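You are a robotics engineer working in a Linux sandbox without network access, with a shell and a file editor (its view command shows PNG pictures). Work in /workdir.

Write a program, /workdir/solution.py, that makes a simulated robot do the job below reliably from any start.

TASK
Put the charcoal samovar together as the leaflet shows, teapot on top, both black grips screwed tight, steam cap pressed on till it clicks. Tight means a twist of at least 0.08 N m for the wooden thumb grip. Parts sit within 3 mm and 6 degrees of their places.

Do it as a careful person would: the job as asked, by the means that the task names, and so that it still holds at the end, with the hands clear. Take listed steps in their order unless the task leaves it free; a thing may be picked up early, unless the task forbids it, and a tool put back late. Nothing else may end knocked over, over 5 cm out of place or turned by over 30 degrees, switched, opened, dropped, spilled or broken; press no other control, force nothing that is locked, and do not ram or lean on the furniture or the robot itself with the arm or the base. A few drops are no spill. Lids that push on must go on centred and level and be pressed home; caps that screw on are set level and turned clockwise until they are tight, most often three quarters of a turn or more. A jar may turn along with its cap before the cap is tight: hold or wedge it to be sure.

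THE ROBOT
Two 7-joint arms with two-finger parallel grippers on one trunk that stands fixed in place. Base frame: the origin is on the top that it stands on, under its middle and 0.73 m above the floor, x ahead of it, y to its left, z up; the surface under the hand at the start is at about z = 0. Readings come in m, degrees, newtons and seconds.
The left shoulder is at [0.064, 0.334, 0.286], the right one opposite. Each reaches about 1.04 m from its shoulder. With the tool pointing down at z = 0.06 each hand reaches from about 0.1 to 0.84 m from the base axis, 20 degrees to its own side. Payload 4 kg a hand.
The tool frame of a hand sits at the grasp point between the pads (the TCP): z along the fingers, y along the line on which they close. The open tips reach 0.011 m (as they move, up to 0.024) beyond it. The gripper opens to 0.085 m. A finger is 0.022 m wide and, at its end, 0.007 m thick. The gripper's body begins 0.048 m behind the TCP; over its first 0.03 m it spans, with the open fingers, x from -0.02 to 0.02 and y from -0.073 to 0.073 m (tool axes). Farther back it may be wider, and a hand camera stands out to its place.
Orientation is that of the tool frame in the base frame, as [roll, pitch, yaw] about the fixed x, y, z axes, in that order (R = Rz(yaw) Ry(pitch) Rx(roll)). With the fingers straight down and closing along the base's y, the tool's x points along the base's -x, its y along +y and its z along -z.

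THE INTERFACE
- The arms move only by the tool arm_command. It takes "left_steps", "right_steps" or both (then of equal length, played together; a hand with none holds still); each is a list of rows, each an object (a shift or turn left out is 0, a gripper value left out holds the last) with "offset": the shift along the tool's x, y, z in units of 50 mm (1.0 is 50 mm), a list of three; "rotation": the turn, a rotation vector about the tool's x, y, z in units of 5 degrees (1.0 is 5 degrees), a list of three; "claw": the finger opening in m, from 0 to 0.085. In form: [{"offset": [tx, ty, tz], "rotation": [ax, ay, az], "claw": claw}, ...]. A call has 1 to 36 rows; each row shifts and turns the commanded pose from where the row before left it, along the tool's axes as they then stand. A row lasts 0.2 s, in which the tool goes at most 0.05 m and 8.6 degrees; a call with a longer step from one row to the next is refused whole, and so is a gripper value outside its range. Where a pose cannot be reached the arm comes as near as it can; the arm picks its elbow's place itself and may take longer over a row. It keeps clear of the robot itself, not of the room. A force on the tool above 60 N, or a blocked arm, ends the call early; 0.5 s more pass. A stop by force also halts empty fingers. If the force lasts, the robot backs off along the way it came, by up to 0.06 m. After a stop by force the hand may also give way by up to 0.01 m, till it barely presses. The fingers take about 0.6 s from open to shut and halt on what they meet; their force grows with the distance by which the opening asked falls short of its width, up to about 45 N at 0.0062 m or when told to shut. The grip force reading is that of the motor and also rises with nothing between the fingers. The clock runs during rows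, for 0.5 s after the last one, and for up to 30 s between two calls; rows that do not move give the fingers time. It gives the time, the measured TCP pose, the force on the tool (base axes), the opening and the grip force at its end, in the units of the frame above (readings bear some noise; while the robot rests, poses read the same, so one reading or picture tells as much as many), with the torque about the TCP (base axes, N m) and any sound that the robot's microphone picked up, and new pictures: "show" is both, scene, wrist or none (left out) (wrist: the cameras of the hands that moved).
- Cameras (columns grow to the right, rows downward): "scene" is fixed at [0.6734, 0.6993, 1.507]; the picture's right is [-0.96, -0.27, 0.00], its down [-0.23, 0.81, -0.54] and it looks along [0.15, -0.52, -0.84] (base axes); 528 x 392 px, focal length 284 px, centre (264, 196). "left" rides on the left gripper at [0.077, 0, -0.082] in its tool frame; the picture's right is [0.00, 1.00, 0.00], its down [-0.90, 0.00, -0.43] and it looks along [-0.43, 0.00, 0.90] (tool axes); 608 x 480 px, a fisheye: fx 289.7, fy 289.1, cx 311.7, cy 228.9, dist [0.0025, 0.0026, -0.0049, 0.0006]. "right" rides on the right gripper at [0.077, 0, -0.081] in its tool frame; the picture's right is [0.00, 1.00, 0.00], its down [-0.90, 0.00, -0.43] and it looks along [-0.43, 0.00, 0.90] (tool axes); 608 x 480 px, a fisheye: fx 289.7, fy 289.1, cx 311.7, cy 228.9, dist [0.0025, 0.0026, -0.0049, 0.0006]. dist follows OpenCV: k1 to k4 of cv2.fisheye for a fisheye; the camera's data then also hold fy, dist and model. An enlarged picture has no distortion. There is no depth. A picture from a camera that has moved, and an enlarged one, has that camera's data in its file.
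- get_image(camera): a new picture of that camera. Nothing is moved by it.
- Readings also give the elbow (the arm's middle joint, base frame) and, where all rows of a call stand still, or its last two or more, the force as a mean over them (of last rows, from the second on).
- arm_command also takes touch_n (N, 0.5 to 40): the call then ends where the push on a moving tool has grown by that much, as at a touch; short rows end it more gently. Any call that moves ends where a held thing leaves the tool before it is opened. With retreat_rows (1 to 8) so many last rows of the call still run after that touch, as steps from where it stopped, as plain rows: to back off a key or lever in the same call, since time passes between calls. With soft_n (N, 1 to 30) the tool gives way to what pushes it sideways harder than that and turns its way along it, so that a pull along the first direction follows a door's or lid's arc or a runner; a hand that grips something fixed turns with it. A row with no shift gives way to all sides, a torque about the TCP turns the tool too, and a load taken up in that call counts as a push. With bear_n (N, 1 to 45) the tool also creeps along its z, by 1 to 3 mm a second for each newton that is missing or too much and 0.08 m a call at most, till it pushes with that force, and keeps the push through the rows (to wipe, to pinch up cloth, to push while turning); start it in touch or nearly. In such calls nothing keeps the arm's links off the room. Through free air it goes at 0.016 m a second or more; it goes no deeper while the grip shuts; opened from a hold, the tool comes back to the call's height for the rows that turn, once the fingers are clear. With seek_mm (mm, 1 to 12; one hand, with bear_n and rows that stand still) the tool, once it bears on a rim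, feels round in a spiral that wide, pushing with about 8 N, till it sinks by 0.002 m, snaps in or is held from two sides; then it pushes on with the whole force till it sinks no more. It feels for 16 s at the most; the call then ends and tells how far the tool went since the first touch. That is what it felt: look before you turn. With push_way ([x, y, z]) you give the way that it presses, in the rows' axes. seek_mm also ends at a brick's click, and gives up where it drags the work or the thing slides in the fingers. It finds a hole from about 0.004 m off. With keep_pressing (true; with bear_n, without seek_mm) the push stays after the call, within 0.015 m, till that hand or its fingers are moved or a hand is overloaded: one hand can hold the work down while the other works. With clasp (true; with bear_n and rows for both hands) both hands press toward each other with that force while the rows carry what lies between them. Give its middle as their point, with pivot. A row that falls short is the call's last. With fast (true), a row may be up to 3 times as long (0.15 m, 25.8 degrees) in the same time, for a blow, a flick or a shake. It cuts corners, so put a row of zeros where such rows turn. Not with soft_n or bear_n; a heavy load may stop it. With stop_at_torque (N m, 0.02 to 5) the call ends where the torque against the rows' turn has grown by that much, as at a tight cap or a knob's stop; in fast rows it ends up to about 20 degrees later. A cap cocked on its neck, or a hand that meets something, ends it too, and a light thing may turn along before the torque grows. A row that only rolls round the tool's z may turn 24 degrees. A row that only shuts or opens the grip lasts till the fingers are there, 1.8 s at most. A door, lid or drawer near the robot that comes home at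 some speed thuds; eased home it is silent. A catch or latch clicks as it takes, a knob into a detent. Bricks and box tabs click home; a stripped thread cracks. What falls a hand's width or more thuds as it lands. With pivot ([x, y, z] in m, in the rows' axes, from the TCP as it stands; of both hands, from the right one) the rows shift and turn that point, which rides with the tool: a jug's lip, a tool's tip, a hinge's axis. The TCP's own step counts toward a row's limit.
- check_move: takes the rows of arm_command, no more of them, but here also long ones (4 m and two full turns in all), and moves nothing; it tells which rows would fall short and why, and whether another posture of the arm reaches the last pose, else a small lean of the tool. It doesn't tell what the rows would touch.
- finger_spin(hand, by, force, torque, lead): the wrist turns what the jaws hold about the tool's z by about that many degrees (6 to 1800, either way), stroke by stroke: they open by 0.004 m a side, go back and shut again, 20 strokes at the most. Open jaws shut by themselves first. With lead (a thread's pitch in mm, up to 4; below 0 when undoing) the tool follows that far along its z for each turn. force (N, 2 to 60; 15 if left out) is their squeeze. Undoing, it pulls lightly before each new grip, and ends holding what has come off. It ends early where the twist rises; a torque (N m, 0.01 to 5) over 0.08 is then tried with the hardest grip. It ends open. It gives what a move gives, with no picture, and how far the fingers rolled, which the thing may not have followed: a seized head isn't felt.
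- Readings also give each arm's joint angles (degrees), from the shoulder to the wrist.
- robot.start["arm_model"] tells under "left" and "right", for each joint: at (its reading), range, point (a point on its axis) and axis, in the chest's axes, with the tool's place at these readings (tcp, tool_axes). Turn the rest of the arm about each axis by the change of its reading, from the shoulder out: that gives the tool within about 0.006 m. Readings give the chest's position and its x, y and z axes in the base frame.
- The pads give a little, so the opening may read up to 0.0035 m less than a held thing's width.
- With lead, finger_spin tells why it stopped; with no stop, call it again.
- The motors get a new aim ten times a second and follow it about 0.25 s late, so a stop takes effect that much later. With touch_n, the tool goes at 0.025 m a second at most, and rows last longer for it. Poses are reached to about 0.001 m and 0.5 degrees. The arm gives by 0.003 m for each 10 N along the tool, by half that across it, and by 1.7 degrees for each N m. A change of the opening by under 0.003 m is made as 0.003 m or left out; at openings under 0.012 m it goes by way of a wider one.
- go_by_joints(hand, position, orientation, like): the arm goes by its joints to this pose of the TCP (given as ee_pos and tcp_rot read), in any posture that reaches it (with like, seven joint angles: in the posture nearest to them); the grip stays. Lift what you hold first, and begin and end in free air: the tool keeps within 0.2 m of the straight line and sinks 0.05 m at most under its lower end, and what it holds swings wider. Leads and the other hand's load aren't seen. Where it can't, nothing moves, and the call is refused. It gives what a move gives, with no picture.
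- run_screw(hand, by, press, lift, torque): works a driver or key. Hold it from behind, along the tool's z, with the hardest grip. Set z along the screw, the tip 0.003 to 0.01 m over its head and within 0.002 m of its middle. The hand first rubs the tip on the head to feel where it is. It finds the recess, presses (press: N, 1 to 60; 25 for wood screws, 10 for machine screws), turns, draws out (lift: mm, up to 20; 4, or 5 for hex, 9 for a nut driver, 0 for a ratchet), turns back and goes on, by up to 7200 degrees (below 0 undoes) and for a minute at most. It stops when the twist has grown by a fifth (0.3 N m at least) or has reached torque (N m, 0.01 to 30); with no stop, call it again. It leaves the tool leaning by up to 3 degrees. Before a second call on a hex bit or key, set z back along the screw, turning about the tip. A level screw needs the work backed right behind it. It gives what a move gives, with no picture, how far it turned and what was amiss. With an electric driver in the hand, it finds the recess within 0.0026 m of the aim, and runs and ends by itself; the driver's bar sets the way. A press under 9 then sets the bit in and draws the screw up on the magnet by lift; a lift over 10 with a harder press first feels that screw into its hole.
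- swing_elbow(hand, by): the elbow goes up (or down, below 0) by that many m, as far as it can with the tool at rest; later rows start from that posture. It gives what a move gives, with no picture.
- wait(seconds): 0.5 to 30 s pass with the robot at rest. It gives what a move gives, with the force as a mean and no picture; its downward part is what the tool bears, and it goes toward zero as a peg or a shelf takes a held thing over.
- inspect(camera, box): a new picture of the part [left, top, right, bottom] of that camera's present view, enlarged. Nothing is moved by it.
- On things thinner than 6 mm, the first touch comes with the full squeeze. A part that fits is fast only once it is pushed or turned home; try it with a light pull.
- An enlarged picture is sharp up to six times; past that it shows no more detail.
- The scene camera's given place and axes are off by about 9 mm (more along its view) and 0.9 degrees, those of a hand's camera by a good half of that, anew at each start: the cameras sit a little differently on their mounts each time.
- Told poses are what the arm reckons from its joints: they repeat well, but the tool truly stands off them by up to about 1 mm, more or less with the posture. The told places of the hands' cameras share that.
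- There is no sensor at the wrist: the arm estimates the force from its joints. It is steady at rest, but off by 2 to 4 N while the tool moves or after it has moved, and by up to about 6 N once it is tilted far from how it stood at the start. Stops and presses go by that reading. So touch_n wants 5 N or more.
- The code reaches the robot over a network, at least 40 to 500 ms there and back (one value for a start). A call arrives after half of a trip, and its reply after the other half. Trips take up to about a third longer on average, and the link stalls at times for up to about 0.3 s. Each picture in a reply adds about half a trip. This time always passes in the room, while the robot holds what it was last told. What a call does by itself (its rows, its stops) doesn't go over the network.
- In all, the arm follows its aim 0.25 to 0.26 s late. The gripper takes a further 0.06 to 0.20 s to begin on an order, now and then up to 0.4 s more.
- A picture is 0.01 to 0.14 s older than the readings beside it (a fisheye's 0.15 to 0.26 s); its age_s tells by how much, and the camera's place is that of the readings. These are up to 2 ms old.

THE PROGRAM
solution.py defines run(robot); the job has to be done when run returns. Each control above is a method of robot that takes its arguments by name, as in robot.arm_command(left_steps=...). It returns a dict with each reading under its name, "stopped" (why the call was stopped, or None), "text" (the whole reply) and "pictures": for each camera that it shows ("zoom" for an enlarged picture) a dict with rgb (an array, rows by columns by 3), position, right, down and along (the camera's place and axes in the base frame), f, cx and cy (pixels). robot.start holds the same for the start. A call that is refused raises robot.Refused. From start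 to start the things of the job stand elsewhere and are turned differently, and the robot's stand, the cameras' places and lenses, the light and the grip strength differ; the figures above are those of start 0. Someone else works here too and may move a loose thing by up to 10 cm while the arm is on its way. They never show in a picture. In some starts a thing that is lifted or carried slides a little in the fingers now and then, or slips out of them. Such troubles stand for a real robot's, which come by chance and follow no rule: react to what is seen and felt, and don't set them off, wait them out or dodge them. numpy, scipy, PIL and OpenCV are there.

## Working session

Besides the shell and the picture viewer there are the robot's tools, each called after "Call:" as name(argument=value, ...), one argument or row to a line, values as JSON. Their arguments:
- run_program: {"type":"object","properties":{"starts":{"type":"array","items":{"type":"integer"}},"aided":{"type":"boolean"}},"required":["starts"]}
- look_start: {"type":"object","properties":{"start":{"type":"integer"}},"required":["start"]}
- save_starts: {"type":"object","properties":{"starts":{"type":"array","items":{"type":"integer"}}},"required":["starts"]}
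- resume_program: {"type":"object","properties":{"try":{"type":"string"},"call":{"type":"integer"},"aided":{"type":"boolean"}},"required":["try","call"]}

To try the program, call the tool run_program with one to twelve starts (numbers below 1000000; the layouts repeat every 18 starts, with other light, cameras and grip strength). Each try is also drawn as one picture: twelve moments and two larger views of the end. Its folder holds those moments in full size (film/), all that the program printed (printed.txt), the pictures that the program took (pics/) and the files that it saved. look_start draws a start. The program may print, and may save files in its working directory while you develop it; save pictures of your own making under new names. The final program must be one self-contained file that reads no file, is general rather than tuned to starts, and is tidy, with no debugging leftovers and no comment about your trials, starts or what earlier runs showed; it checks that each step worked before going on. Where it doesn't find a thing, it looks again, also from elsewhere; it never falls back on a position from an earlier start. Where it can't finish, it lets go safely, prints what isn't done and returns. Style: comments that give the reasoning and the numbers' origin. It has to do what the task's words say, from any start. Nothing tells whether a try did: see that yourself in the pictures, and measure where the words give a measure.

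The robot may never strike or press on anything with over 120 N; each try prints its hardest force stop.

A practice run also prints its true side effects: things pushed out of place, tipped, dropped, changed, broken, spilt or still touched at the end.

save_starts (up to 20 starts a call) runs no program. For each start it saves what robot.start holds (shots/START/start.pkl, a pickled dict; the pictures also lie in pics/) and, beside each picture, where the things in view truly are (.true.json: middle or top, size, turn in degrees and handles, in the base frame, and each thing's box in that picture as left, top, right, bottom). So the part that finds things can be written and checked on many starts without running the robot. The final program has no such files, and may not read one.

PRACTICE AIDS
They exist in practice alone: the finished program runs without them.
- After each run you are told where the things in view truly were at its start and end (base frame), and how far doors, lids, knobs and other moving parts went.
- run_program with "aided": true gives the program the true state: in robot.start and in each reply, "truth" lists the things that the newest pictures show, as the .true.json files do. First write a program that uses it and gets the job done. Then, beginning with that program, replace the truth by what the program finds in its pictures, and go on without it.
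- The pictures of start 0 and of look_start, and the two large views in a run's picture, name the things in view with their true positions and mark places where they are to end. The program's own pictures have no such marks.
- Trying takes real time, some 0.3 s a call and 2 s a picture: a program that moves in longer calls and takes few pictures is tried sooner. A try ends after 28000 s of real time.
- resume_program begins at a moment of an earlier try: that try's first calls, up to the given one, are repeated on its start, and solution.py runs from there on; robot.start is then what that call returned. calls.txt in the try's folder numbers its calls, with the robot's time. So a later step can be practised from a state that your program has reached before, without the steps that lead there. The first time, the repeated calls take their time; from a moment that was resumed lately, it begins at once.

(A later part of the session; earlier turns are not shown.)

```bash
cd /workdir && cat dev/src/70_plan.py dev/src/80_handle.py
```

```text
# ---------------------------------------------------------------- choosing a grasp

HOVER = 60 * MM  # the hand looks from this far over its grasp: the tips then clear the tallest part by 40 mm
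ABOVE = 15 * MM  # a load waits this far over the height at which it could first touch
TAKE_SPARE, LEAVE_SPARE = 14 * MM, 8 * MM  # how much wider than the part the fingers come and go
MOST_LEAN = 63 * DEG  # beyond this the wrist would touch the table
SEAT_LEAN = 39 * DEG  # up to here the camera still sees the seat, and the hand keeps clear of the samovar

WAYS = ("upright", "lying", "as it is")  # to put a part down on the board, the best first

Target = namedtuple("Target", "poses any_spin entry drop lean is_seat")
Plan = namedtuple("Plan", "cost arm grasp width target")


def grasp_table(part):
    """Ways to pinch a part: tool poses in its axes, widths, costs, and families that differ only on the pad."""
    lean, across, deep = (v.ravel() for v in np.meshgrid(np.arange(-170, 181, 10), np.arange(-9, 10, 3) * MM,
                                                         np.arange(-4, 14) * MM))
    table = []
    for number, hold in enumerate(part.holds):
        width = hold.width * MM
        tip = tip_reach(width)
        line = np.outer(np.arange(hold.low + 0.25, hold.high, 0.5), Z * MM)
        aside = shift(hold.x * MM * X) @ hold.turns
        tools = (shift(line.mean(0)) @ turn(np.outer(lean * DEG, Y)) @ DOWN
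                 @ shift(np.column_stack([across, 0 * deep, deep - tip])))
        x, _, z = np.moveaxis(carry(inverse(tools), line), -1, 0)
        # bite is the length (mm) of the held stretch that lies on the pad; near the pad's edge it counts less.
        bite = 0.5 * np.clip(np.minimum(PAD_HALF - np.abs(x), tip - z) / (2.5 * MM), 0, 1).sum(1)
        room = [part.shape.distance(carry(aside[0] @ tools, tip_points(width) + ahead * Z).reshape(-1, 3))
                .reshape(len(tools), -1).min(1) for ahead in (0, 1 * MM)]
        good = (bite >= min(2.5, 0.9 * (hold.high - hold.low))) & (room[0] > 1 * MM)
        cost = (5 / np.clip(bite, 1, 10) + 0.15 * (room[1] < 1 * MM) + 12 * np.abs(across) + 8 * np.abs(deep)
                + 1.5 * number)
        for k, spin in enumerate(aside):
            table.append((spin @ tools[good], np.full(good.sum(), width), cost[good],
                          (number * 100 + k) * 1000 + lean[good]))
    return [np.concatenate(column) for column in zip(*table)]


def tools_at(target, grasps):
    """The tool's pose for each grasp (rows) as it lets go at each of the target's poses (columns)."""
    if target.any_spin:
        grasps = standing((0, 0, 0), np.pi / 2 - heading(grasps[:, :3, 1])) @ grasps
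    return raised(target.poses, target.drop)[None] @ grasps[:, None]


class Planner(Finder):
    def __init__(self, robot):
        super().__init__(robot)
        self.grasps = {part: grasp_table(part) for part in self.parts}
        self.refused = []  # (arm, pose) that the arm turned out not to reach

    def awkwardness(self, arm, tools, lift):
        """The cost of tool poses that the hand has to come down to from lift above."""
        cost = (arm.strain(tools) + arm.strain(raised(tools, lift))) / 2 + (lean_of(tools) / (35 * DEG)) ** 2
        for other, pose in self.refused:
            if other is arm:
                alike = np.abs((tools - pose) * (1, 1, 1, 8)).max((-1, -2)) < 0.35
                cost = np.where(alike, np.inf, cost)
        return cost

    def tightness(self, arm, tool, width, spare, lift, part):
        """The cost of how near the hand comes to other things on its way down to tool; infinite if it touches."""
        wide = min(width + spare, OPEN)
        points = np.concatenate([carry(tool, hand_points(width, 6)), arm.forearm_points(tool),
                                 *carry(raised(tool, np.linspace(0, lift, 4)), hand_points(wide, 6))])
        gap = self.gap(points, self.things(part))
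        return np.inf if min(gap, self.height(points)) < 0.8 * MM else 4 * MM / (gap + 1 * MM)

    def placing(self, arm, part, grasp, width, target):
        """The best of the target's poses for this grasp, as its cost and the tool's pose."""
        tools = tools_at(target, grasp[None])[0]
        costs = self.awkwardness(arm, tools, target.entry + ABOVE) + np.where(lean_of(tools) > target.lean, np.inf, 0)
        if arm.load:
            costs += 0.15 * np.linalg.norm(rotation_vector(inverse(arm.pose) @ tools), axis=1)
        best = np.inf, None
        for tried, k in enumerate(np.argsort(costs)[:24]):
            if costs[k] + 0.13 < best[0] and (arm.load or tried < 2 or best[1] is None):
                cost = costs[k] + self.tightness(arm, tools[k], width, LEAVE_SPARE, target.entry + ABOVE, part)
                best = min(best, (cost, tools[k]), key=lambda choice: choice[0])
        return best

    def plan_for(self, part, target):
        """The best arm and grasp to take the part from where it is to the target, or None."""
        grasps, widths, costs, families = self.grasps[part]
        keep = np.flatnonzero(lean_of(part.pose @ grasps) < MOST_LEAN)
        # All the target's poses are as high as its first two, and tilted like one of these.
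        at_goal = tools_at(target._replace(poses=target.poses[:2]), grasps[keep])
        at_goal = at_goal[np.arange(len(keep)), lean_of(at_goal).argmin(1)]
        fine = lean_of(at_goal) <= target.lean
        keep, at_goal = keep[fine], at_goal[fine]
        costs = costs.copy()
        for width in np.unique(widths[keep]):
            these = widths[keep] == width
            corners = np.concatenate([tip_points(w)[[0, 8, 9, 10, 11, 19, 20, 21]] for w in (width, width + TAKE_SPARE)])
            here, there = carry(part.pose @ grasps[keep[these]], corners), carry(at_goal[these], corners)
            room = np.min([self.height(here), self.height(there), self.gap(here, self.things(part))], 0)
            costs[keep[these]] += np.where(room < 1.3 * MM, np.inf, 0.6 * MM / np.maximum(room, 1 * MM))
        keep = keep[np.argsort(costs[keep])]
        keep = keep[np.unique(families[keep], return_index=True)[1]]
        choices = []
        for arm in self.arms if len(keep) else ():
            taking = costs[keep] + self.awkwardness(arm, part.pose @ grasps[keep], HOVER)
            taking += 0.3 * np.linalg.norm(arm.pose[:3, 3] - part.pose[:3, 3])
            leaving = self.awkwardness(arm, tools_at(target, grasps[keep]), target.entry + ABOVE).min(1)
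            choices += [(a + b, a, arm, g) for a, b, g in zip(taking, leaving, keep) if np.isfinite(a + b)]
        plans = []
        # The costly check of the whole hand goes to the likeliest choices only, until eight have passed it.
        for least, taking, arm, g in sorted(choices, key=lambda choice: choice[0]):
            if len(plans) == 8 or any(least + 0.3 > plan.cost for plan in plans):
                break
            tool = part.pose @ grasps[g]
            hand = np.concatenate([carry(tool, hand_points(widths[g] + 3 * MM, 6)), *carry(
                raised(tool, np.linspace(0.1, 0.7, 4) * HOVER), hand_points(widths[g] + TAKE_SPARE - 4 * MM, 6))])
            cost = taking + self.tightness(arm, tool, widths[g], TAKE_SPARE, HOVER, part)
            if np.isfinite(cost) and self.gap(hand, [part]) > 0.3 * MM:
                cost += self.placing(arm, part, grasps[g], widths[g], target)[0]
                if np.isfinite(cost):
                    plans.append(Plan(cost, arm, grasps[g], widths[g], target))
        return min(plans, key=lambda plan: plan.cost, default=None)

    def seat_target(self, part):
        """The part's seats. In a stack, the play of each part is used to lean it back toward the body's axis."""
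        seats = part.seats()
        if part.host.round:
            seats = shift(np.clip((part.due() - seats[0])[:3, 3] / 2, -0.5 * MM, 0.5 * MM) * (1, 1, 0)) @ seats
        return Target(seats, part.round, part.entry, part.drop, SEAT_LEAN, True)

    def rest_target(self, part, way):
        """Free places on the board, within easy reach of an arm that also reaches the part's seat."""
        grid = np.stack(np.meshgrid(np.arange(-0.4, 0.41, 0.02), np.arange(-0.11, 0.12, 0.02), [BOARD_TOP]), -1)
        spots = carry(self.board.pose, grid.reshape(-1, 3))
        ring = level(np.arange(12) * 30 * DEG)
        room = self.gap(spots[:, None] + np.concatenate([r * ring + h * Z for h in (0.015, 0.08, 0.13)
                                                         for r in (0.01, part.shape.radius + 0.02)]), self.things(part))
        seat = part.seats()[0, :3, 3] + (part.entry + 0.05) * Z
        ease = [sum(arm.strain(tool_pose(p, heading(p - arm.shoulder))) for p in (spots + 0.03 * Z, seat))
                for arm in self.arms]
        cost = np.minimum(np.min(ease, 0), 9) + 30 * MM / np.maximum(room, 0.1 * MM) + 2 * apart(spots, part.middle)
        chosen = []
        while len(chosen) < 8:
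            chosen.append(spots[cost.argmin()])
            cost[apart(spots, chosen[-1]) < 0.06] += 9
        poses = (shift(np.array(chosen))[:, None] @ spins(12)).reshape(-1, 4, 4)
        if way == "as it is":
            lowered = part.pose[:3, 3] - part.middle * (1, 1, 0) - carry(part.pose, part.shape.cloud)[:, 2].min() * Z
            return Target(poses @ frame(part.pose[:3, :3], lowered), False, 30 * MM, 0, MOST_LEAN, False)
        if way == "lying":
            # It will be stood up by a hand that leans over from its top end, so it has to point a way that allows that.
            tools = poses @ tool_pose(0.03 * Z, np.pi, 55 * DEG * Y)
            ease = np.min([arm.strain(tools) + arm.strain(raised(tools, HOVER)) for arm in self.arms], 0)
            ease += 30 * (FAR - self.gap(carry(tools, hand_points(OPEN, 14)), self.things(part)))
            ways = standing((0, 0, part.shape.high[1]), np.array([0, np.pi])) @ turn(np.outer([1, -1], 90 * DEG * Y))
            poses = poses[np.argsort(ease)[:40], None] @ ways @ shift(-part.shape.middle[2] * Z)
        return Target(poses.reshape(-1, 4, 4), True, 30 * MM, 0, MOST_LEAN, False)

    def plan(self, part):
        """Straight to its seat if one grasp suits both ends; else by way of a free place, as near upright as can be."""
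        plan = self.plan_for(part, self.seat_target(part))
        for way in WAYS:
            if not plan and (way != "lying" or part.pose[2, 2] < 0.5):
                plan = self.plan_for(part, self.rest_target(part, way))
        if not plan:
            raise Trouble("no grasp is within reach")
        return plan


# ---------------------------------------------------------------- taking a part and putting it down

TOUCH = 7  # N: the force reading is off by up to 4 N while the tool moves


class Handler(Planner):
    def approach(self, part):
        """Brings a hand over the part. Returns a plan that still suits the part as it is seen from there."""
        for attempt in range(6):
            plan, planned = self.plan(part), part.pose
            tool = planned @ plan.grasp
            if not self.reach(plan.arm, raised(tool, HOVER), [tool]):
                self.refused.append((plan.arm, tool))
                continue
            self.examine(plan.arm, part)
            if alike(planned, part.pose, (3 + attempt) * MM, (5 + 2 * attempt) * DEG):
                return plan
        raise Trouble("no grasp works out")

    def pinch(self, part, plan, opening):
        """Lowers the hand from over its grasp, and shuts it on the part."""
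        arm, tool = plan.arm, part.pose @ plan.grasp
        arm.fingers(plan.width + TAKE_SPARE)
        if arm.sink(tool, HOVER - 15 * MM, 0, 5 * MM, TOUCH + 3):
            if arm.pose[2, 3] > tool[2, 3] + 3 * MM:
                self.refused.append((arm, tool))
                raise Trouble("the fingers met something on the way down")
            arm.slide(raised(arm.pose, 1.5 * MM))
        arm.fingers(opening)
        # The pads give, so the opening may read up to 3.5 mm under the width.
        if not max(plan.width - 4 * MM, 1 * MM) < arm.opening < plan.width + 2 * MM:
            raise Trouble("the fingers did not close on it")

    def take(self, part):
        """Picks the part up. Returns the arm, and the target that the grasp was chosen for."""
        plan = self.approach(part)
        arm = plan.arm
        self.pinch(part, plan, 0)
        arm.load, arm.held = part, inverse(arm.pose) @ part.pose
        arm.slide(raised(arm.pose, HOVER), 15 * MM)
        self.check_load(arm)
        return arm, plan.target

    def let_go(self, arm):
        """Opens the fingers a little, rises clear and opens them wide."""
        if arm.load:
            arm.load.pose = arm.pose @ arm.held
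        arm.load = None
        arm.fingers(arm.opening + LEAVE_SPARE)
        arm.slide(raised(arm.pose, HOVER))
        arm.fingers(OPEN)

    def tool_for(self, arm, target):
        tool = self.placing(arm, arm.load, inverse(arm.held), arm.opening, target)[1]
        if tool is None:
            raise Trouble("the hand cannot bring it to its place as it is held")
        return tool

    def stop_beside(self, arm, over, mouth, radius):
        """Takes the load beside the tool pose over, to where the camera sees past it and steeply down on mouth."""
        view = View(arm.lens)
        view.told = view.camera = MOUNT
        hide_hand(view, arm.opening)
        view.free[covered(view, [carry(inverse(MOUNT) @ arm.held, cloud) for cloud in arm.load.shape.clouds], 8)] = 0
        steps = np.arange(-0.14, 0.15, 0.02)
        offsets = np.stack(np.meshgrid(steps, steps, [0, 0.03, 0.07]), -1).reshape(-1, 3)
        stops = shift(offsets) @ over
        eyes = (stops @ MOUNT)[:, :3, 3]
        rings = mouth + np.concatenate([r * level(np.arange(12) * 30 * DEG) for r in (radius / 3, radius)])
        shown = view.sees(view.project(carry(inverse(stops), rings))).mean(1)
        cost = (5 * (1 - shown) + (angle_between(eyes - mouth, Z) / (35 * DEG)) ** 2
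                + 5 * np.linalg.norm(offsets, axis=1) + arm.strain(stops))
        clear = (stops[k] for k in np.argsort(cost) if np.isfinite(cost[k])
                 and self.gap(np.linspace(mouth + 0.03 * unit(eyes[k] - mouth), eyes[k], 25), self.things()) > 8 * MM
                 and self.gap(arm.bulk(stops[k]), self.things()) > 12 * MM)
        if not any(self.reach(arm, stop, [over]) for stop in itertools.islice(clear, 3)):
            raise Trouble("no way leads to its place")

    def check_seat(self, arm):
        """Measures the load's seat with the camera that also measures the load, so that its errors cancel."""
        part = arm.load
        over = raised(self.tool_for(arm, self.seat_target(part)), part.entry + ABOVE)
        mouth, radius = carry(part.seats()[0], part.entry * Z), part.shape.high[1] + 12 * MM
        self.stop_beside(arm, over, mouth, radius - 8 * MM)
        wide = self.check_body(arm)[1]
        mouth = carry(part.seats()[0], part.entry * Z)
        # The body is measured alone here, as the cover has 0.5 mm of play on it.
        if not self.check_standing(part.host, [arm.look(mouth, radius), wide], 5 * MM, alone=part.host is self.body):
            raise Trouble(f"the {part.host.name} is no longer where it was")

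    def line_up(self, arm, target, watch):
        """Brings the load to just over the target, and again if it has slid on the way. Returns the tool's goal."""
        for _ in range(3):
            held, tool = arm.held, self.tool_for(arm, target)
            if not self.reach(arm, raised(tool, target.entry + ABOVE), [tool]):
                self.refused.append((arm, tool))
                continue
            if watch:
                self.check_load(arm)
            if alike(held, arm.held, 4 * MM, 4 * DEG):
                return nearest(tools_at(target, inverse(arm.held)[None])[0], tool)
        raise Trouble("it does not get in line with its place")

    def put(self, arm, target, watch=True):
        """Lowers the load until it touches. If it catches on a rim, it is lifted and tried again a little aside."""
        for offset in [np.zeros(3)] * 2 + list(0.9 * MM * level(np.arange(4) * 90 * DEG)):
            tool = shift(offset) @ self.line_up(arm, target, watch)
            # Heights are good to 1 mm on a seat. A harder push would drag the part aside, as the arm yields.
            beyond = 0 if target.drop else 1.5 * MM if target.is_seat else 4 * MM
            arm.sink(tool, target.entry + 8 * MM, -beyond, 2 * MM, TOUCH)
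            if arm.pose[2, 3] - tool[2, 3] < (arm.load.proud + 2 * MM if target.is_seat else target.entry):
                return
            arm.slide(raised(tool, target.entry + ABOVE))
        raise Trouble("it does not go in")

    def free_hand(self, arm):
        """Leaves the hand empty, open and in free air, whatever it was doing."""
        part = arm.load
        if part:
            arm.slide(raised(arm.pose, 30 * MM))
            part.pose = arm.pose @ arm.held
        if part and arm.opening < 1 * MM:
            part.forget()
            arm.load = None
        if arm.load:
            targets = (self.rest_target(part, way) for way in WAYS)
            fitting = (target for target in targets
                       if self.placing(arm, part, inverse(arm.held), arm.opening, target)[1] is not None)
            target = next(fitting, None)
            if not target:
                raise Trouble("there is no place to put it down")
            self.put(arm, target, watch=False)
        if arm.opening < OPEN - 3 * MM:
            self.let_go(arm)
```

```bash
cd /workdir && cat dev/src/90_job.py
```

```text
# ---------------------------------------------------------------- the job

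STROKE = 150 * DEG  # half a turn less 30 degrees always fits into the wrist's range one way round or the other
GRIP_WIDTH = 23 * MM


class Job(Handler):
    def __init__(self, robot):
        super().__init__(robot)
        self.strokes = dict.fromkeys(self.grips, 0)  # how many each grip has been given since it was set on its stud
        self.cap_clicked = False

    def misfit(self, part, pose):
        """How far a pose is off the part's seat: sideways and upward (m), and its tilt or wrong turn (radians)."""
        seat = nearest(part.seats(), pose)
        error = inverse(seat) @ pose
        angle = angle_between(error[:3, 2], Z) if part.round else np.linalg.norm(rotation_vector(error))
        return apart(pose[:3, 3], seat[:3, 3]), error[2, 3], angle

    def verify(self, arm, part):
        """Measures a part that has been let go on its seat, from two sides. It counts as mounted if it sits well."""
        part.mounted, radius = False, part.shape.radius + 15 * MM
        views = [arm.look(part.middle, radius)]
        for _ in range(3):
            self.vantage(part.middle, 0.15 + radius, radius, [arm], views)
            views.append(arm.look(part.middle, radius))
            pose = part.pose if part.round else self.spun(part, views[-2:], part.pose, 30)
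            match = self.refit(part, views[-2:], pose, spread(3, 3, 3, 0 if part.round else 3), 8 * MM)
            if match.share > THERE:
                break
        else:
            part.forget()
            raise Trouble("it is not seen on its seat")
        part.pose = match.pose
        aside, up, angle = self.misfit(part, match.pose)
        # The task allows 3 mm and 6 degrees. Two thirds of that are aimed at, to leave room for the measurement's error.
        slack = 2 / 3 if part.placings < 3 else 1
        # A part that has yet to be screwed or pressed home may stand high and lean.
        off = max(aside, -up, up - part.proud) / (3 * MM), angle / ((14 if part.proud else 6) * DEG)
        if max(off) > slack:
            raise Trouble(f"it sits {aside / MM:.1f} mm aside, {up / MM:.1f} mm high and {angle / DEG:.0f} degrees askew")
        part.pose, part.mounted = upright(match.pose, part.due()[2, 3]), True

    def bring(self, part):
        """Takes a part to its seat, or to a place on the board from where it can be taken better."""
        if part.pose is None:
            self.find([part], part.last_seen)
        if part.pose is None:
            raise Stuck(f"the {part.name} is not found")
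        arm, target = self.take(part)
        if not target.is_seat:
            self.put(arm, target)
            self.let_go(arm)
            return
        self.check_seat(arm)
        arm.clicked = False
        self.put(arm, self.seat_target(part))
        if part is self.cap:
            # Pushed this far it stands firm. It would slide between the pads at 15 N, before it clicks.
            arm.command([{}] * 5, bear_n=11)
            self.cap_clicked = arm.clicked
        self.let_go(arm)
        self.strokes[part], part.placings, part.pose = 0, part.placings + 1, raised(part.pose, -part.drop)
        self.verify(arm, part)

    def doubt(self, arm, part):
        """The fingers did not meet a part where it should sit, so it is looked at again."""
        self.let_go(arm)
        self.verify(arm, part)
        raise Trouble("the fingers missed it")

    def stand_over(self, point, yaws, sweep=0.0):
        """Brings an upright hand over point, in that one of its yaws(arm) from which it can best roll by sweep."""
        choices = [(arm.strain(tool_pose(point, yaw - np.linspace(0, sweep, 12))).mean()
                    + 2 * apart(arm.pose[:3, 3], point), arm, tool_pose(point, yaw))
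                   for arm in self.arms for yaw in yaws(arm)]
        for cost, arm, tool in sorted(choices, key=lambda choice: choice[0]):
            if np.isfinite(cost) and self.reach(arm, raised(tool, 45 * MM), [tool]):
                return arm, tool
        raise Trouble("neither hand can stand upright over it")

    def straddle(self, grip, sweep):
        """Lowers open fingers round a thumb grip, to close along the cover's rim and on the grip's due place.

        Each pinch then also turns the cover back to the body's heading.
        """
        axis, due = self.body.pose[:3, 3], grip.due()[:3, 3]
        radial = heading(due - axis)
        point = due + (apart(grip.pose[:3, 3], axis) - apart(due, axis)) * level(radial)
        point += (11 * MM + tip_reach(GRIP_WIDTH)) * Z  # the tips reach down to where the grip's head begins
        arm, tool = self.stand_over(point, lambda arm: (radial, radial + np.pi), sweep)
        arm.fingers(GRIP_WIDTH + 14 * MM + 2 * apart(grip.pose[:3, 3], due))
        if arm.sink(tool, 30 * MM, 0, 5 * MM, TOUCH + 3):
            raise Trouble("the fingers met something on the way down")
        return arm, tool

    def screw(self, grip):
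        """Turns a thumb grip clockwise until it has twice withstood 0.13 N m, which is well over the 0.08 asked for."""
        arm, tool = self.straddle(grip, STROKE)
        # The thread takes three turns. The first two and a half are run in quickly, with a light pinch.
        while self.strokes[grip] < 6:
            arm.fingers(GRIP_WIDTH - 3 * MM)
            if arm.opening < GRIP_WIDTH - 2.5 * MM:
                self.doubt(arm, grip)
            arm.roll(STROKE)
            self.strokes[grip] += 1
            arm.fingers(GRIP_WIDTH + 8 * MM)
            arm.roll(-STROKE)
            arm.slide(tool)
        stops = 0
        for _ in range(24):
            # Short calls from the same pose keep the hand from wandering off with the cover once the grip is tight.
            tight = arm.note(self.robot.finger_spin(hand=arm.side, by=60, force=20, torque=0.13, lead=0.7))
            stops = stops + 1 if tight else 0
            arm.slide(tool)
            if stops == 2:
                self.let_go(arm)
                return
        raise Trouble("it does not get tight")

    def press(self, cap):
        """Presses the steam cap with the shut finger tips, 5 N harder each time, until it clicks."""
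        point = carry(cap.pose, (cap.shape.high[2] + tip_reach(0)) * Z)
        # The arm yields away from its shoulder as it presses, so the tips' long side is laid that way.
        arm, tool = self.stand_over(point, lambda arm: [heading(point - arm.shoulder)])
        arm.fingers(0)
        arm.clicked = False
        if not arm.sink(tool, 30 * MM, -4 * MM, 1.5 * MM, TOUCH):
            self.doubt(arm, cap)
        for force in range(10, 50, 5):
            if not arm.clicked:
                arm.command([{}] * 5, bear_n=force)
        self.cap_clicked = arm.clicked
        arm.slide(raised(tool, 45 * MM))
        arm.fingers(OPEN)
        if not self.cap_clicked:
            cap.mounted = False
            raise Trouble("it does not click")

    def true_up(self, part, limit):
        """Measures the turn of a part on its seat, and turns it back by a light pinch if that is over limit."""
        for _ in range(4):
            wide = self.keep_track_of_body()[1]
            radius = part.shape.radius + 15 * MM
            view = self.vantage(part.middle, 0.13 + radius, radius).look(part.middle, radius)
            if not self.check_standing(part, [wide, view], 5 * MM):
                raise Trouble(f"the {part.name} is not seen on its seat")
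            error = heading((inverse(part.pose) @ nearest(part.seats(), part.pose))[:3, 0])
            if abs(error) < limit:
                return
            plan = self.plan_for(part, self.seat_target(part))
            tool = part.pose @ plan.grasp if plan else None
            if plan and self.reach(plan.arm, raised(tool, HOVER), [tool]):
                self.pinch(part, plan, plan.width - 3 * MM)
                plan.arm.slide(part.pose @ turn(Z * error) @ plan.grasp)
                self.let_go(plan.arm)
        print(f"The {part.name} may be turned by {error / DEG:.0f} degrees.")

    def advance(self, part):
        """Does the next thing that the part needs."""
        if not part.mounted:
            self.bring(part)
            return
        if part in self.grips:
            self.screw(part)
        if part is self.cap:
            if not self.cap_clicked:
                self.press(part)
            # Screwing may have turned the cover. At 55 mm from its axis, each degree puts the grips 1 mm off.
            self.true_up(self.cover, 1.2 * DEG)
        if part is self.parts[-1]:
            # The key rolls in its socket when the body is jolted, and the teapot may have been brushed.
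            for other in (self.pot, self.key):
                self.true_up(other, 3 * DEG)
        part.done = True

    def persist(self, name, step, finished):
        """Repeats a step until it is finished. After a trouble the hands are freed and the body is looked at."""
        troubled = False
        for _ in range(14):
            try:
                if troubled:
                    for arm in self.arms:
                        self.free_hand(arm)
                    if self.leaflet.pose is not None:
                        self.keep_track_of_body()
                troubled = False
                step()
                if finished():
                    return
            except (Trouble, self.robot.Refused) as trouble:
                print(f"{name}: {trouble}")
                troubled = True
        raise Stuck(f"{name}: given up")

    def assemble(self):
        self.step_back()
        self.persist("first look", self.get_bearings, lambda: True)
        self.persist("search", lambda: self.find([*self.parts, self.peg]), lambda: True)
        for part in self.parts:
            self.persist(part.name, lambda: self.advance(part), lambda: part.done)


def run(robot):
    job = Job(robot)
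    try:
        job.assemble()
    except (Stuck, Trouble, robot.Refused) as trouble:
        print(trouble)
    for arm in job.arms:
        try:
            job.free_hand(arm)
            job.go_home(arm)
        except (Trouble, robot.Refused) as trouble:
            print(trouble)
    missing = [part.name for part in job.parts if not part.done]
    print("Not done: " + ", ".join(missing) if missing else "The samovar is put together.")
```

```bash
cd /workdir && cat dev/src/10_math.py dev/src/20_shape.py dev/src/30_parts.py dev/src/35_hand.py
```

```text
import itertools
from collections import namedtuple

import cv2
import numpy as np
from scipy.optimize import least_squares
from scipy.spatial.transform import Rotation

MM = 0.001
DEG = np.pi / 180
X, Y, Z = np.eye(3)


class Trouble(Exception):
    """A step did not go as planned; another look and another attempt may mend it."""


class Stuck(Exception):
    """All that might have mended it has been tried."""


# ---------------------------------------------------------------- rigid motions (4 x 4 matrices, metres, radians)

def unit(v):
    v = np.asarray(v, float)
    return v / (np.linalg.norm(v, axis=-1, keepdims=True) + 1e-12)


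def frame(rotation=np.eye(3), position=(0, 0, 0)):
    """A pose, or a stack of poses if either argument is a stack."""
    pose = np.zeros(np.broadcast_shapes(np.shape(rotation)[:-2], np.shape(position)[:-1]) + (4, 4))
    pose[..., :3, :3], pose[..., :3, 3], pose[..., 3, 3] = rotation, position, 1
    return pose


def shift(v):
    return frame(position=v)


def turn(vector):
    return frame(Rotation.from_rotvec(vector).as_matrix())


def raised(pose, height):
    return shift(np.multiply.outer(height, Z)) @ pose


def inverse(pose):
    return np.linalg.inv(pose)


def carry(pose, points):
    """Points as moved by a pose, or by each of a stack of poses."""
    if pose.ndim > 2:
        return np.asarray(points) @ pose[..., :3, :3].swapaxes(-1, -2) + pose[..., None, :3, 3]
    return np.asarray(points) @ pose[:3, :3].T + pose[:3, 3]


def nudge(x):
    """The small motion with shift x[:3] and rotation vector x[3:6]."""
    return frame(cv2.Rodrigues(np.asarray(x[3:6], float))[0], x[:3])


def rotation_vector(pose):
    return Rotation.from_matrix(pose[..., :3, :3]).as_rotvec()


def swing(a, b):
    """The smallest turn that takes direction a to direction b."""
    axis = np.cross(a, b)
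    if np.linalg.norm(axis) < 1e-9:
        axis = np.cross(a, X if abs(a[0]) < 0.9 else Y)
    return turn(unit(axis) * angle_between(a, b))


def angle_between(a, b):
    return np.arccos(np.clip((unit(a) * unit(b)).sum(-1), -1, 1))


def heading(v):
    return np.arctan2(v[..., 1], v[..., 0])


def level(angle):
    return np.stack([np.cos(angle), np.sin(angle), np.zeros_like(angle)], -1)


def wrap(angle):
    return (angle + np.pi) % (2 * np.pi) - np.pi


def standing(position, yaw=0.0):
    return shift(position) @ turn(np.multiply.outer(yaw, Z))


def spins(count):
    """Turns about z that divide the full circle evenly."""
    return standing((0, 0, 0), np.arange(count) * 2 * np.pi / count)


def is_flat(pose):
    return abs(pose[2, 2]) > np.cos(0.1 * DEG)


def alike(a, b, distance, angle):
    return np.linalg.norm(a[:3, 3] - b[:3, 3]) < distance and np.linalg.norm(rotation_vector(inverse(a) @ b)) < angle


def nearest(poses, pose):
    return poses[np.abs(poses - pose).sum((1, 2)).argmin()]


def upright(pose, height):
    """The pose stood straight, with its origin at that height."""
    return standing((*pose[:2, 3], height), heading(pose[:3, 0]))


def apart(a, b):
    """The distance of two places as seen from above."""
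    return np.linalg.norm((np.asarray(a) - b)[..., :2], axis=-1)



# ---------------------------------------------------------------- shapes and the edges that they show

def lathe(profile, at=(0, 0, 0), axis=Z):
    """A turned piece. Its closed profile is (radius, height) pairs in mm: out along the foot, up, and back in."""
    return np.reshape(profile, (-1, 2)) * MM, shift(np.array(at) * MM) @ swing(Z, unit(axis))


def rod(a, b, radius):
    length = np.linalg.norm(np.subtract(b, a))
    return lathe([0, 0, radius, 0, radius, length, 0, length], a, np.subtract(b, a))


def bent_rod(corners, radius):
    return [rod(a, b, radius) for a, b in zip(corners, corners[1:])]


def block(low, high, pose=np.eye(4)):
    """A box between two opposite corners (mm), as half its size and the pose of its middle."""
    return np.subtract(high, low) * MM / 2, pose @ shift(np.add(high, low) * MM / 2)


FAR = 30 * MM  # gaps wider than this are all alike


class Shape:
    """A rigid thing of turned pieces, tubes (their ends draw no edge), wires (edges only) and blocks (bulk only).

    Corners of a profile that turn by less than blunt degrees look rounded, and show only where they form the outline.
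    """

    def __init__(self, pieces=(), tubes=(), wires=(), blocks=(), blunt=40):
        self.blunt, self.edged, self.tubes = blunt * DEG, pieces, tubes
        self.pieces, self.wires, self.blocks = [*pieces, *tubes], np.reshape(wires, (-1, 2, 3)) * MM, blocks
        rings, bands = [], []
        cloud = [carry(pose, half * np.array(list(itertools.product((-1, 1), repeat=3)))) for half, pose in blocks]
        for k, (profile, pose) in enumerate(self.pieces):
            cloud.append(carry(pose, np.concatenate([r * level(np.arange(0, 2 * np.pi, min(0.008 / r, 0.5))) + z * Z
                                                     for r, z in profile if r > 0])))
            ahead = np.roll(profile, -1, 0)
            normal = unit((ahead - profile) @ [[0, -1], [1, 0]])
            for i, (r, z) in enumerate(profile):
                if max(r, ahead[i, 0]) > 0:
                    bands.append([*pose[:3, 3], *pose[:3, 2], r, z, *ahead[i], *normal[i]])
                if r > 0 and k < len(pieces):
                    rings.append((pose, r, z, normal[i - 1], normal[i]))
        self.rings, self.bands, self.sampled = rings, np.reshape(bands, (-1, 12)), {}
        self.clouds, self.cloud = cloud, np.concatenate(cloud)
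        self.low, self.high = self.cloud.min(0), self.cloud.max(0)
        self.middle = (self.low + self.high) / 2
        self.radius = np.linalg.norm(self.cloud - self.middle, axis=1).max()

    def split(self):
        """The shape as two: the round core on its axis, and the details that stick out of that and show its turn."""
        return [Shape(*([(profile, pose) for profile, pose in kind if (np.abs(pose[:2, 2:]).max() < 1e-4) == on_axis]
                        for kind in (self.edged, self.tubes))) for on_axis in (True, False)]

    def distance(self, points):
        """How far points (own axes) are outside the shape, up to FAR; below zero inside."""
        gap = np.full(len(points), FAR)
        near = np.flatnonzero(((points > self.low - FAR) & (points < self.high + FAR)).all(1))
        for profile, pose in self.pieces if len(near) else ():
            x, y, z = ((points[near] - pose[:3, 3]) @ pose[:3, :3]).T
            flat = np.column_stack([np.hypot(x, y), z])
            close = ((flat > profile.min(0) - FAR) & (flat < profile.max(0) + FAR)).all(1)
            (dr, dz), (run_r, run_z) = flat[close].T[..., None] - profile.T[:, None], (np.roll(profile, -1, 0) - profile).T
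            s = np.clip((dr * run_r + dz * run_z) / (run_r ** 2 + run_z ** 2), 0, 1)
            walls_beyond = (((dz < 0) != (dz < run_z)) & ((dr * run_z < dz * run_r) == (run_z > 0))).sum(1)
            here = np.hypot(dr - s * run_r, dz - s * run_z).min(1) * (1 - 2 * (walls_beyond % 2))
            gap[near[close]] = np.minimum(gap[near[close]], here)
        for half, pose in self.blocks:
            over = np.abs((points[near] - pose[:3, 3]) @ pose[:3, :3]) - half
            gap[near] = np.minimum(gap[near], np.linalg.norm(np.maximum(over, 0), axis=1) + np.minimum(over.max(1), 0))
        return gap

    def ring_points(self, step):
        """Points round every corner of the profiles, with their tangents and the normals of the two faces there."""
        if step not in self.sampled:
            out = [np.zeros((0, 4, 3))]
            for pose, r, z, before, after in self.rings:
                t = np.linspace(0, 2 * np.pi, max(8, int(2 * np.pi * r / step)), endpoint=False)[:, None]
                out_ward, axis = np.cos(t) * pose[:3, 0] + np.sin(t) * pose[:3, 1], pose[:3, 2]
                out.append(np.stack([pose[:3, 3] + r * out_ward + z * axis, np.cross(axis, out_ward),
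                                     before[0] * out_ward + before[1] * axis,
                                     after[0] * out_ward + after[1] * axis], 1))
            self.sampled[step] = np.concatenate(out).transpose(1, 0, 2)
        return self.sampled[step]

    def hits(self, eye, points):
        """Where the rays from eye (0) through points (1) meet the surface: (rays, bands, 2), inf for a miss."""
        centre, axis, (r0, z0, r1, z1, nr, nz) = self.bands[:, :3], self.bands[:, 3:6], self.bands[:, 6:].T
        ray, off = points - eye, eye - centre
        z_eye, z_ray = (off * axis).sum(1), ray @ axis.T
        rr = (ray * ray).sum(1)[:, None] - z_ray ** 2, ray @ off.T - z_eye * z_ray, (off * off).sum(1) - z_eye ** 2
        k0, k1 = nr * r0 + nz * (z0 - z_eye), -nz * z_ray
        a, b, c = nr ** 2 * rr[0] - k1 ** 2, nr ** 2 * rr[1] - k0 * k1, nr ** 2 * rr[2] - k0 ** 2
        square = np.where(np.abs(nr) < 1e-6, 0, b * b - a * c)
        out = []
        for sign in (-1, 1):
            t = (-b + sign * np.sqrt(np.maximum(square, 0))) / (a + 1e-30)
            dr = np.sqrt(np.maximum(rr[0] * t * t + 2 * rr[1] * t + rr[2], 0)) - r0
            dz = z_eye + t * z_ray - z0
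            along = (dr * (r1 - r0) + dz * (z1 - z0)) / ((r1 - r0) ** 2 + (z1 - z0) ** 2)
            real = (square >= 0) & (along >= 0) & (along <= 1) & (np.abs(dr * nr + dz * nz) < 1e-5)
            out.append(np.where(real, t, np.inf))
        return np.stack(out, 2)

    def edges(self, eye, step):
        """The edges seen from eye (own axes), about step apart: points, tangents, outward normals, is-outline."""
        step = 1.25 ** round(np.log(step) / np.log(1.25))
        point, tangent, before, after = self.ring_points(step)
        front = [((eye - point) * n).sum(1) > 0 for n in (before, after)]
        keep = (front[0] != front[1]) | (front[0] & ((before * after).sum(1) < np.cos(self.blunt)))
        found = [(point[keep], tangent[keep], unit(before + after)[keep])]
        for band in self.bands:
            centre, axis, (r0, z0, r1, z1, nr, nz) = band[:3], band[3:6], band[6:]
            height = (eye - centre) @ axis
            toward = eye - centre - height * axis
            graze = (nr * r0 - nz * (height - z0)) / (nr * np.linalg.norm(toward) + 1e-12)
            count = round(np.hypot(r1 - r0, z1 - z0) / step)
            if nr > 0 and abs(graze) < 1 and count:
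                toward, s = unit(toward), (np.arange(count)[:, None] + 0.5) / count
                sideways = np.sqrt(1 - graze ** 2) * np.cross(axis, toward)
                for out_ward in (graze * toward + sideways, graze * toward - sideways):
                    run = (r1 - r0) * out_ward + (z1 - z0) * axis
                    found.append((centre + r0 * out_ward + z0 * axis + s * run, unit(run) + 0 * s,
                                  nr * out_ward + nz * axis + 0 * s))
        for a, b in self.wires:
            count = max(1, round(np.linalg.norm(b - a) / step))
            s = (np.arange(count)[:, None] + 0.5) / count
            found.append((a + s * (b - a), unit(b - a) + 0 * s, Z + 0 * s))
        point, tangent, normal = (np.concatenate(v) for v in zip(*found))
        first = self.hits(eye, point + 0.08 * MM * normal).min((1, 2), initial=np.inf)
        seen = first > 1
        return point[seen], tangent[seen], normal[seen], np.isinf(first[seen])



# ---------------------------------------------------------------- the samovar set (mm, measured from pictures)

BOARD_TOP = 12 * MM
BOARD_HALF = np.array([460, 165]) * MM

# An upright stretch, on the part's axis or x beside it, that the pads may pinch in any of turns about it.
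Hold = namedtuple("Hold", "low high width turns x", defaults=[spins(24), 0])


class Thing:
    """Something on the table. pose (foot of its axis, z up along it) is None until it has been found."""

    def __init__(self, name, shape, pose=None):
        self.name, self.shape, self.pose = name, shape, pose
        self.round, self.large = len(shape.pieces) == 1, shape.radius > 50 * MM
        self.turns = spins(1)  # the turns about its axis in which it is as good as in any other
        self.members = [self]  # the things that its shape takes in

    @property
    def middle(self):
        return carry(self.pose, self.shape.middle)


class Part(Thing):
    """A loose part and where it belongs: at seat in its host's axes, in any of turns about its own axis.

    It first meets the host entry mm above that and is let go drop mm above it. A part that has to be screwed or
    pressed home comes to rest proud mm above its seat at first.
    """

    def __init__(self, name, shape, holds, host, seat, entry, turns=spins(24), drop=0, proud=0):
        super().__init__(name, shape)
        self.holds, self.host, self.seat, self.turns = holds, host, shift(np.array(seat) * MM), turns
        self.entry, self.drop, self.proud = entry * MM, drop * MM, proud * MM
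        self.mounted = self.done = False  # it is on its seat; it is also fastened there, if it has to be
        self.last_seen, self.placings = None, 0

    def forget(self):
        self.last_seen, self.pose, self.mounted, self.done = self.middle, None, False, False

    def due(self):
        """Where it belongs if every part under it sits exactly."""
        return (self.host.due() if isinstance(self.host, Part) else self.host.pose) @ self.seat

    def seats(self):
        """Its places on the host as that stands. A round host may stand in any turn, so the body's heading counts."""
        footing = self.host.pose
        if self.host.round:
            footing = standing(footing[:3, 3], heading(self.due()[:3, 0]))
        return footing @ self.seat @ self.turns


def samovar_set():
    """The body, and the loose parts in the leaflet's order. The tap points along -y, the handles lie on the x axis."""
    body = Thing("samovar body", Shape(
        [lathe([67.8, 85, 71.4, 85, 71.4, 152, 73.4, 153.5, 71.9, 165, 67.8, 165]),
         lathe([15.8, 60, 19, 60, 19, 200, 15.8, 200]),
         lathe([0, 70, 11, 70, 11, 98, 7.2, 98, 6.1, 96.8, 6.1, 76, 0, 76], (0, -100, 0)),
         rod((98, -23.7, 145), (98, 23.7, 145), 7.1), rod((-98, -23.7, 145), (-98, 23.7, 145), 7.1)],
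        [lathe([0, 48, 40, 50, 58, 60, 68, 74, 71, 85, 67.8, 85, 55, 66, 0, 62]),
         rod((0, -70, 84), (0, -91, 84), 6.3), *bent_rod([(0, -109, 82), (0, -122, 82), (0, -128, 77), (0, -130, 60)], 4.6)],
        blocks=[block((-52, -52, 0), (52, 52, 50)), block((66, -30, 120), (102, 30, 146)),
                block((-102, -30, 120), (-66, 30, 146))]))
    bow = [lathe([4.45, 0, 5.7, -2.17, 8.2, -2.17, 9.45, 0, 8.2, 2.17, 5.7, 2.17], at, Y)
           for at in ((-8, 0, 38), (8, 0, 38), (0, 0, 50))]
    key = Part("tap key", Shape([lathe([0, 0, 4, 0, 5.5, 1.5, 5.5, 20, 9, 20, 9, 24, 4, 24, 4, 32, 0, 32]), *bow],
                                blunt=65),
               [Hold(41, 59, 4.3, spins(2)), Hold(20, 24, 18), Hold(36, 40, 34.9, spins(4)[1::2])],
               body, (0, -100, 78), 20, spins(2))
    studs = [lathe([0, 11, 2.4, 11, 2.4, 18.6, 1.5, 19.4, 0, 19.4], (x, 0, 0)) for x in (-55, 55)]
    vent = lathe([0, 11, 4.2, 11, 4.2, 18.8, 0, 18.8], (0, -55, 0))
    cover = Part("ring cover", Shape([lathe([19.8, 5.5, 65.4, 5.5, 65.4, 0, 67.3, 0, 67.3, 5.5, 74, 5.5, 74, 8.5,
                                             60, 11.6, 25, 11.6, 25, 25.6, 19.8, 25.6]), *studs, vent]),
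                 [Hold(13, 25.6, 50)], body, (0, 0, 159.5), 36, spins(1))
    grips = [Part(f"{side} thumb grip", Shape([lathe([2.75, 0, 8, 0, 6.3, 6, 10.7, 11, 11.5, 21, 8, 25.1, 0, 26,
                                                      0, 10, 2.75, 10])]),
                  [Hold(14, 21.1, 23)], cover, (x, 0, 11.6), 7.8, proud=2) for side, x in (("left", -55), ("right", 55))]
    cap = Part("steam cap", Shape([lathe([5.4, 0, 8, 0, 8, 14.4, 5, 17.5, 0, 17.5, 0, 12, 4.5, 12, 4.5, 1])]),
               [Hold(0, 14.4, 16)], cover, (0, -55, 11.6), 7.2, proud=5)
    damper = Part("chimney damper", Shape([lathe([0, 0, 14.2, 0, 15.2, 1, 15.2, 8, 18.5, 8, 18.5, 11, 7, 11, 7, 23,
                                                  5, 25, 0, 25])]),
                  [Hold(11, 23, 14), Hold(8, 11, 37)], body, (0, 0, 192), 8)
    crown = Part("teapot crown", Shape([lathe([20.4, 0, 23.5, 0, 23.5, 18, 29, 30, 29, 46, 25.7, 46, 25.05, 40,
                                               20.4, 40])]),
                 [Hold(30, 46, 58)], body, (0, 0, 185), 18)
    handle = [(x, 0, z) for x, z in ((-35, 50), (-55.4, 54.7), (-63.5, 52.5), (-68.4, 45.3), (-68.1, 33.4), (-62, 25.3),
                                     (-39, 21.6))]
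    spout = [(41, 0, 26.7), (56, 0, 34.3), (62.4, 0, 54.3), (70, 0, 62)]
    pot = Part("brewing teapot", Shape([lathe([0, 0, 24, 0, 24, 4, 30, 10, 39.3, 20, 42.7, 27, 43.4, 34, 42.2, 41,
                                               37.3, 48, 33.4, 53.5, 26, 59, 26, 64, 21.9, 64, 21.9, 57, 38, 36, 38, 25,
                                               0, 5])],
                                       bent_rod(handle, 4.6) + bent_rod(spout, 5.1)),
               [Hold(21, 31, 9.5, spins(2)[1:], -60)], crown, (0, 0, 40), 6, spins(1))
    infuser = Part("leaf infuser", Shape([lathe([0, 0, 18.8, 0, 20.8, 2, 20.8, 35, 25.5, 35, 25.5, 37, 18.1, 37,
                                                 18.1, 3, 0, 3])]),
                   [Hold(35, 37, 51)], pot, (0, 0, 29), 35, drop=5)
    lid = Part("teapot cover", Shape([lathe([0, 0, 16.5, 0, 17.7, 1.2, 17.7, 7, 25.5, 7, 25.5, 10, 7, 16, 7, 26,
                                             4, 29, 0, 29])]),
               [Hold(16, 26, 14), Hold(7, 10, 51)], infuser, (0, 0, 30), 7)
    return body, [key, cover, *grips, cap, damper, crown, pot, infuser, lid]


BOARD_CORNERS = np.array([(-460, -165, 12), (460, -165, 12), (460, 165, 12), (-460, 165, 12)])
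LEAFLET_CORNERS = np.array([(-210, 0, 5), (210, 0, 5), (210, 153, 264.5), (-210, 153, 264.5)])


def furnishings():
    """The board, the wooden peg that stands on it, and the leaflet; origins lie on the table, x along the long side."""
    board = Shape(wires=list(zip(BOARD_CORNERS, np.roll(BOARD_CORNERS, 1, 0))),
                  blocks=[block(BOARD_CORNERS[0] * (1, 1, 0), BOARD_CORNERS[2])])
    peg = Shape([lathe([0, 0, 12, 0, 12, 24, 7.1, 24, 6.1, 23, 6.1, 4, 0, 4])])
    leaflet = Shape(wires=list(zip(LEAFLET_CORNERS, np.roll(LEAFLET_CORNERS, 1, 0))),
                    blocks=[block((-214, -0.5, 0), (214, 40, 305), shift(5 * MM * Z) @ turn(-X * 30.5 * DEG))])
    return Thing("board", board), Thing("peg", peg), Thing("leaflet", leaflet)


# ---------------------------------------------------------------- the hand's outline (tool axes)

OPEN = 0.085
DOWN = turn(Y * np.pi)
MOUNT = frame(np.column_stack([Y, unit([-0.9028, 0, -0.43]), unit([-0.43, 0, 0.9028])]), (0.0769, 0, -0.0818))
PAD_HALF, PAD_LENGTH = 11 * MM, 37.5 * MM


def tip_reach(opening):
    """How far the finger tips stand beyond the TCP: the pads swing on 57 mm links, from 11 mm (open) to 24 mm."""
    return np.sqrt(0.05715 ** 2 - (opening / 2 - 0.0049) ** 2) - 0.0326


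def hand_bars(opening):
    """The hand as bars, in mm: the two ends (y, z) of the middle line, half the width, and the span in x."""
    face, tip = opening / 2 / MM, tip_reach(opening) / MM
    joint, elbow = (face + 8, tip - 45), (face + 26, tip - 50)
    finger = [((face + 3.3, tip), (face + 3.3, tip - 37.5), 3.3, -11, 11),
              ((face + 10, tip - 6), (face + 10, tip - 42), 3.5, -7.5, 7.5),
              ((face + 7, tip - 38), (12.7, -80), 7, -19, 19),
              (joint, (face + 32, tip - 50), 7, -13.5, 13.5),
              (elbow, (63, -108 + 1.4 * tip), 7, -14, 14)]
    mirrored = [((-a[0], a[1]), (-b[0], b[1]), *rest) for a, b, *rest in finger]
    return finger + mirrored + [((0, -46), (0, -78), 27, -17, 17), ((0, -78), (0, -140), 40, -36, 36)]


UNSEEN_BARS = [((0, -140), (0, -300), 43, -43, 43), ((0, -72), (0, -126), 20, 36, 90)]  # the wrist and the camera


def bar_points(bar, gap):
    """Points on a bar's surface, at most gap (mm) apart."""
    a, b, half, x0, x1 = np.array(bar[0], float), np.array(bar[1], float), *bar[2:]
    counts = [int(size / gap) + 2 for size in (np.linalg.norm(b - a), 2 * half, x1 - x0)]
    grid = np.stack(np.meshgrid(*[np.linspace(0, 1, n) for n in counts]), -1).reshape(-1, 3)
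    s, t, u = grid[((grid == 0) | (grid == 1)).any(1)].T
    flat = a + s[:, None] * (b - a) + (2 * t[:, None] - 1) * half * (unit(b - a) @ [[0, 1], [-1, 0]])
    return np.column_stack([x0 + u * (x1 - x0), flat]) * MM


def hand_points(opening, gap):
    """Points on the hand's surface: gap (mm) apart on the fingers, twice that on the bulkier pieces behind them."""
    return np.concatenate([bar_points(bar, gap if bar[2] < 10 else 2 * gap) for bar in hand_bars(opening) + UNSEEN_BARS])


def tip_points(opening):
    """Points on the pads' ends, where a grasp is tightest; the inner ones keep 1.5 mm off what is pinched."""
    across = np.linspace(-PAD_HALF, PAD_HALF, 9)
    return np.array([(x, side * (opening / 2 + depth * MM), tip_reach(opening))
                     for side in (-1, 1) for depth, xs in ((1.5, across), (6.6, across[::8])) for x in xs])
```

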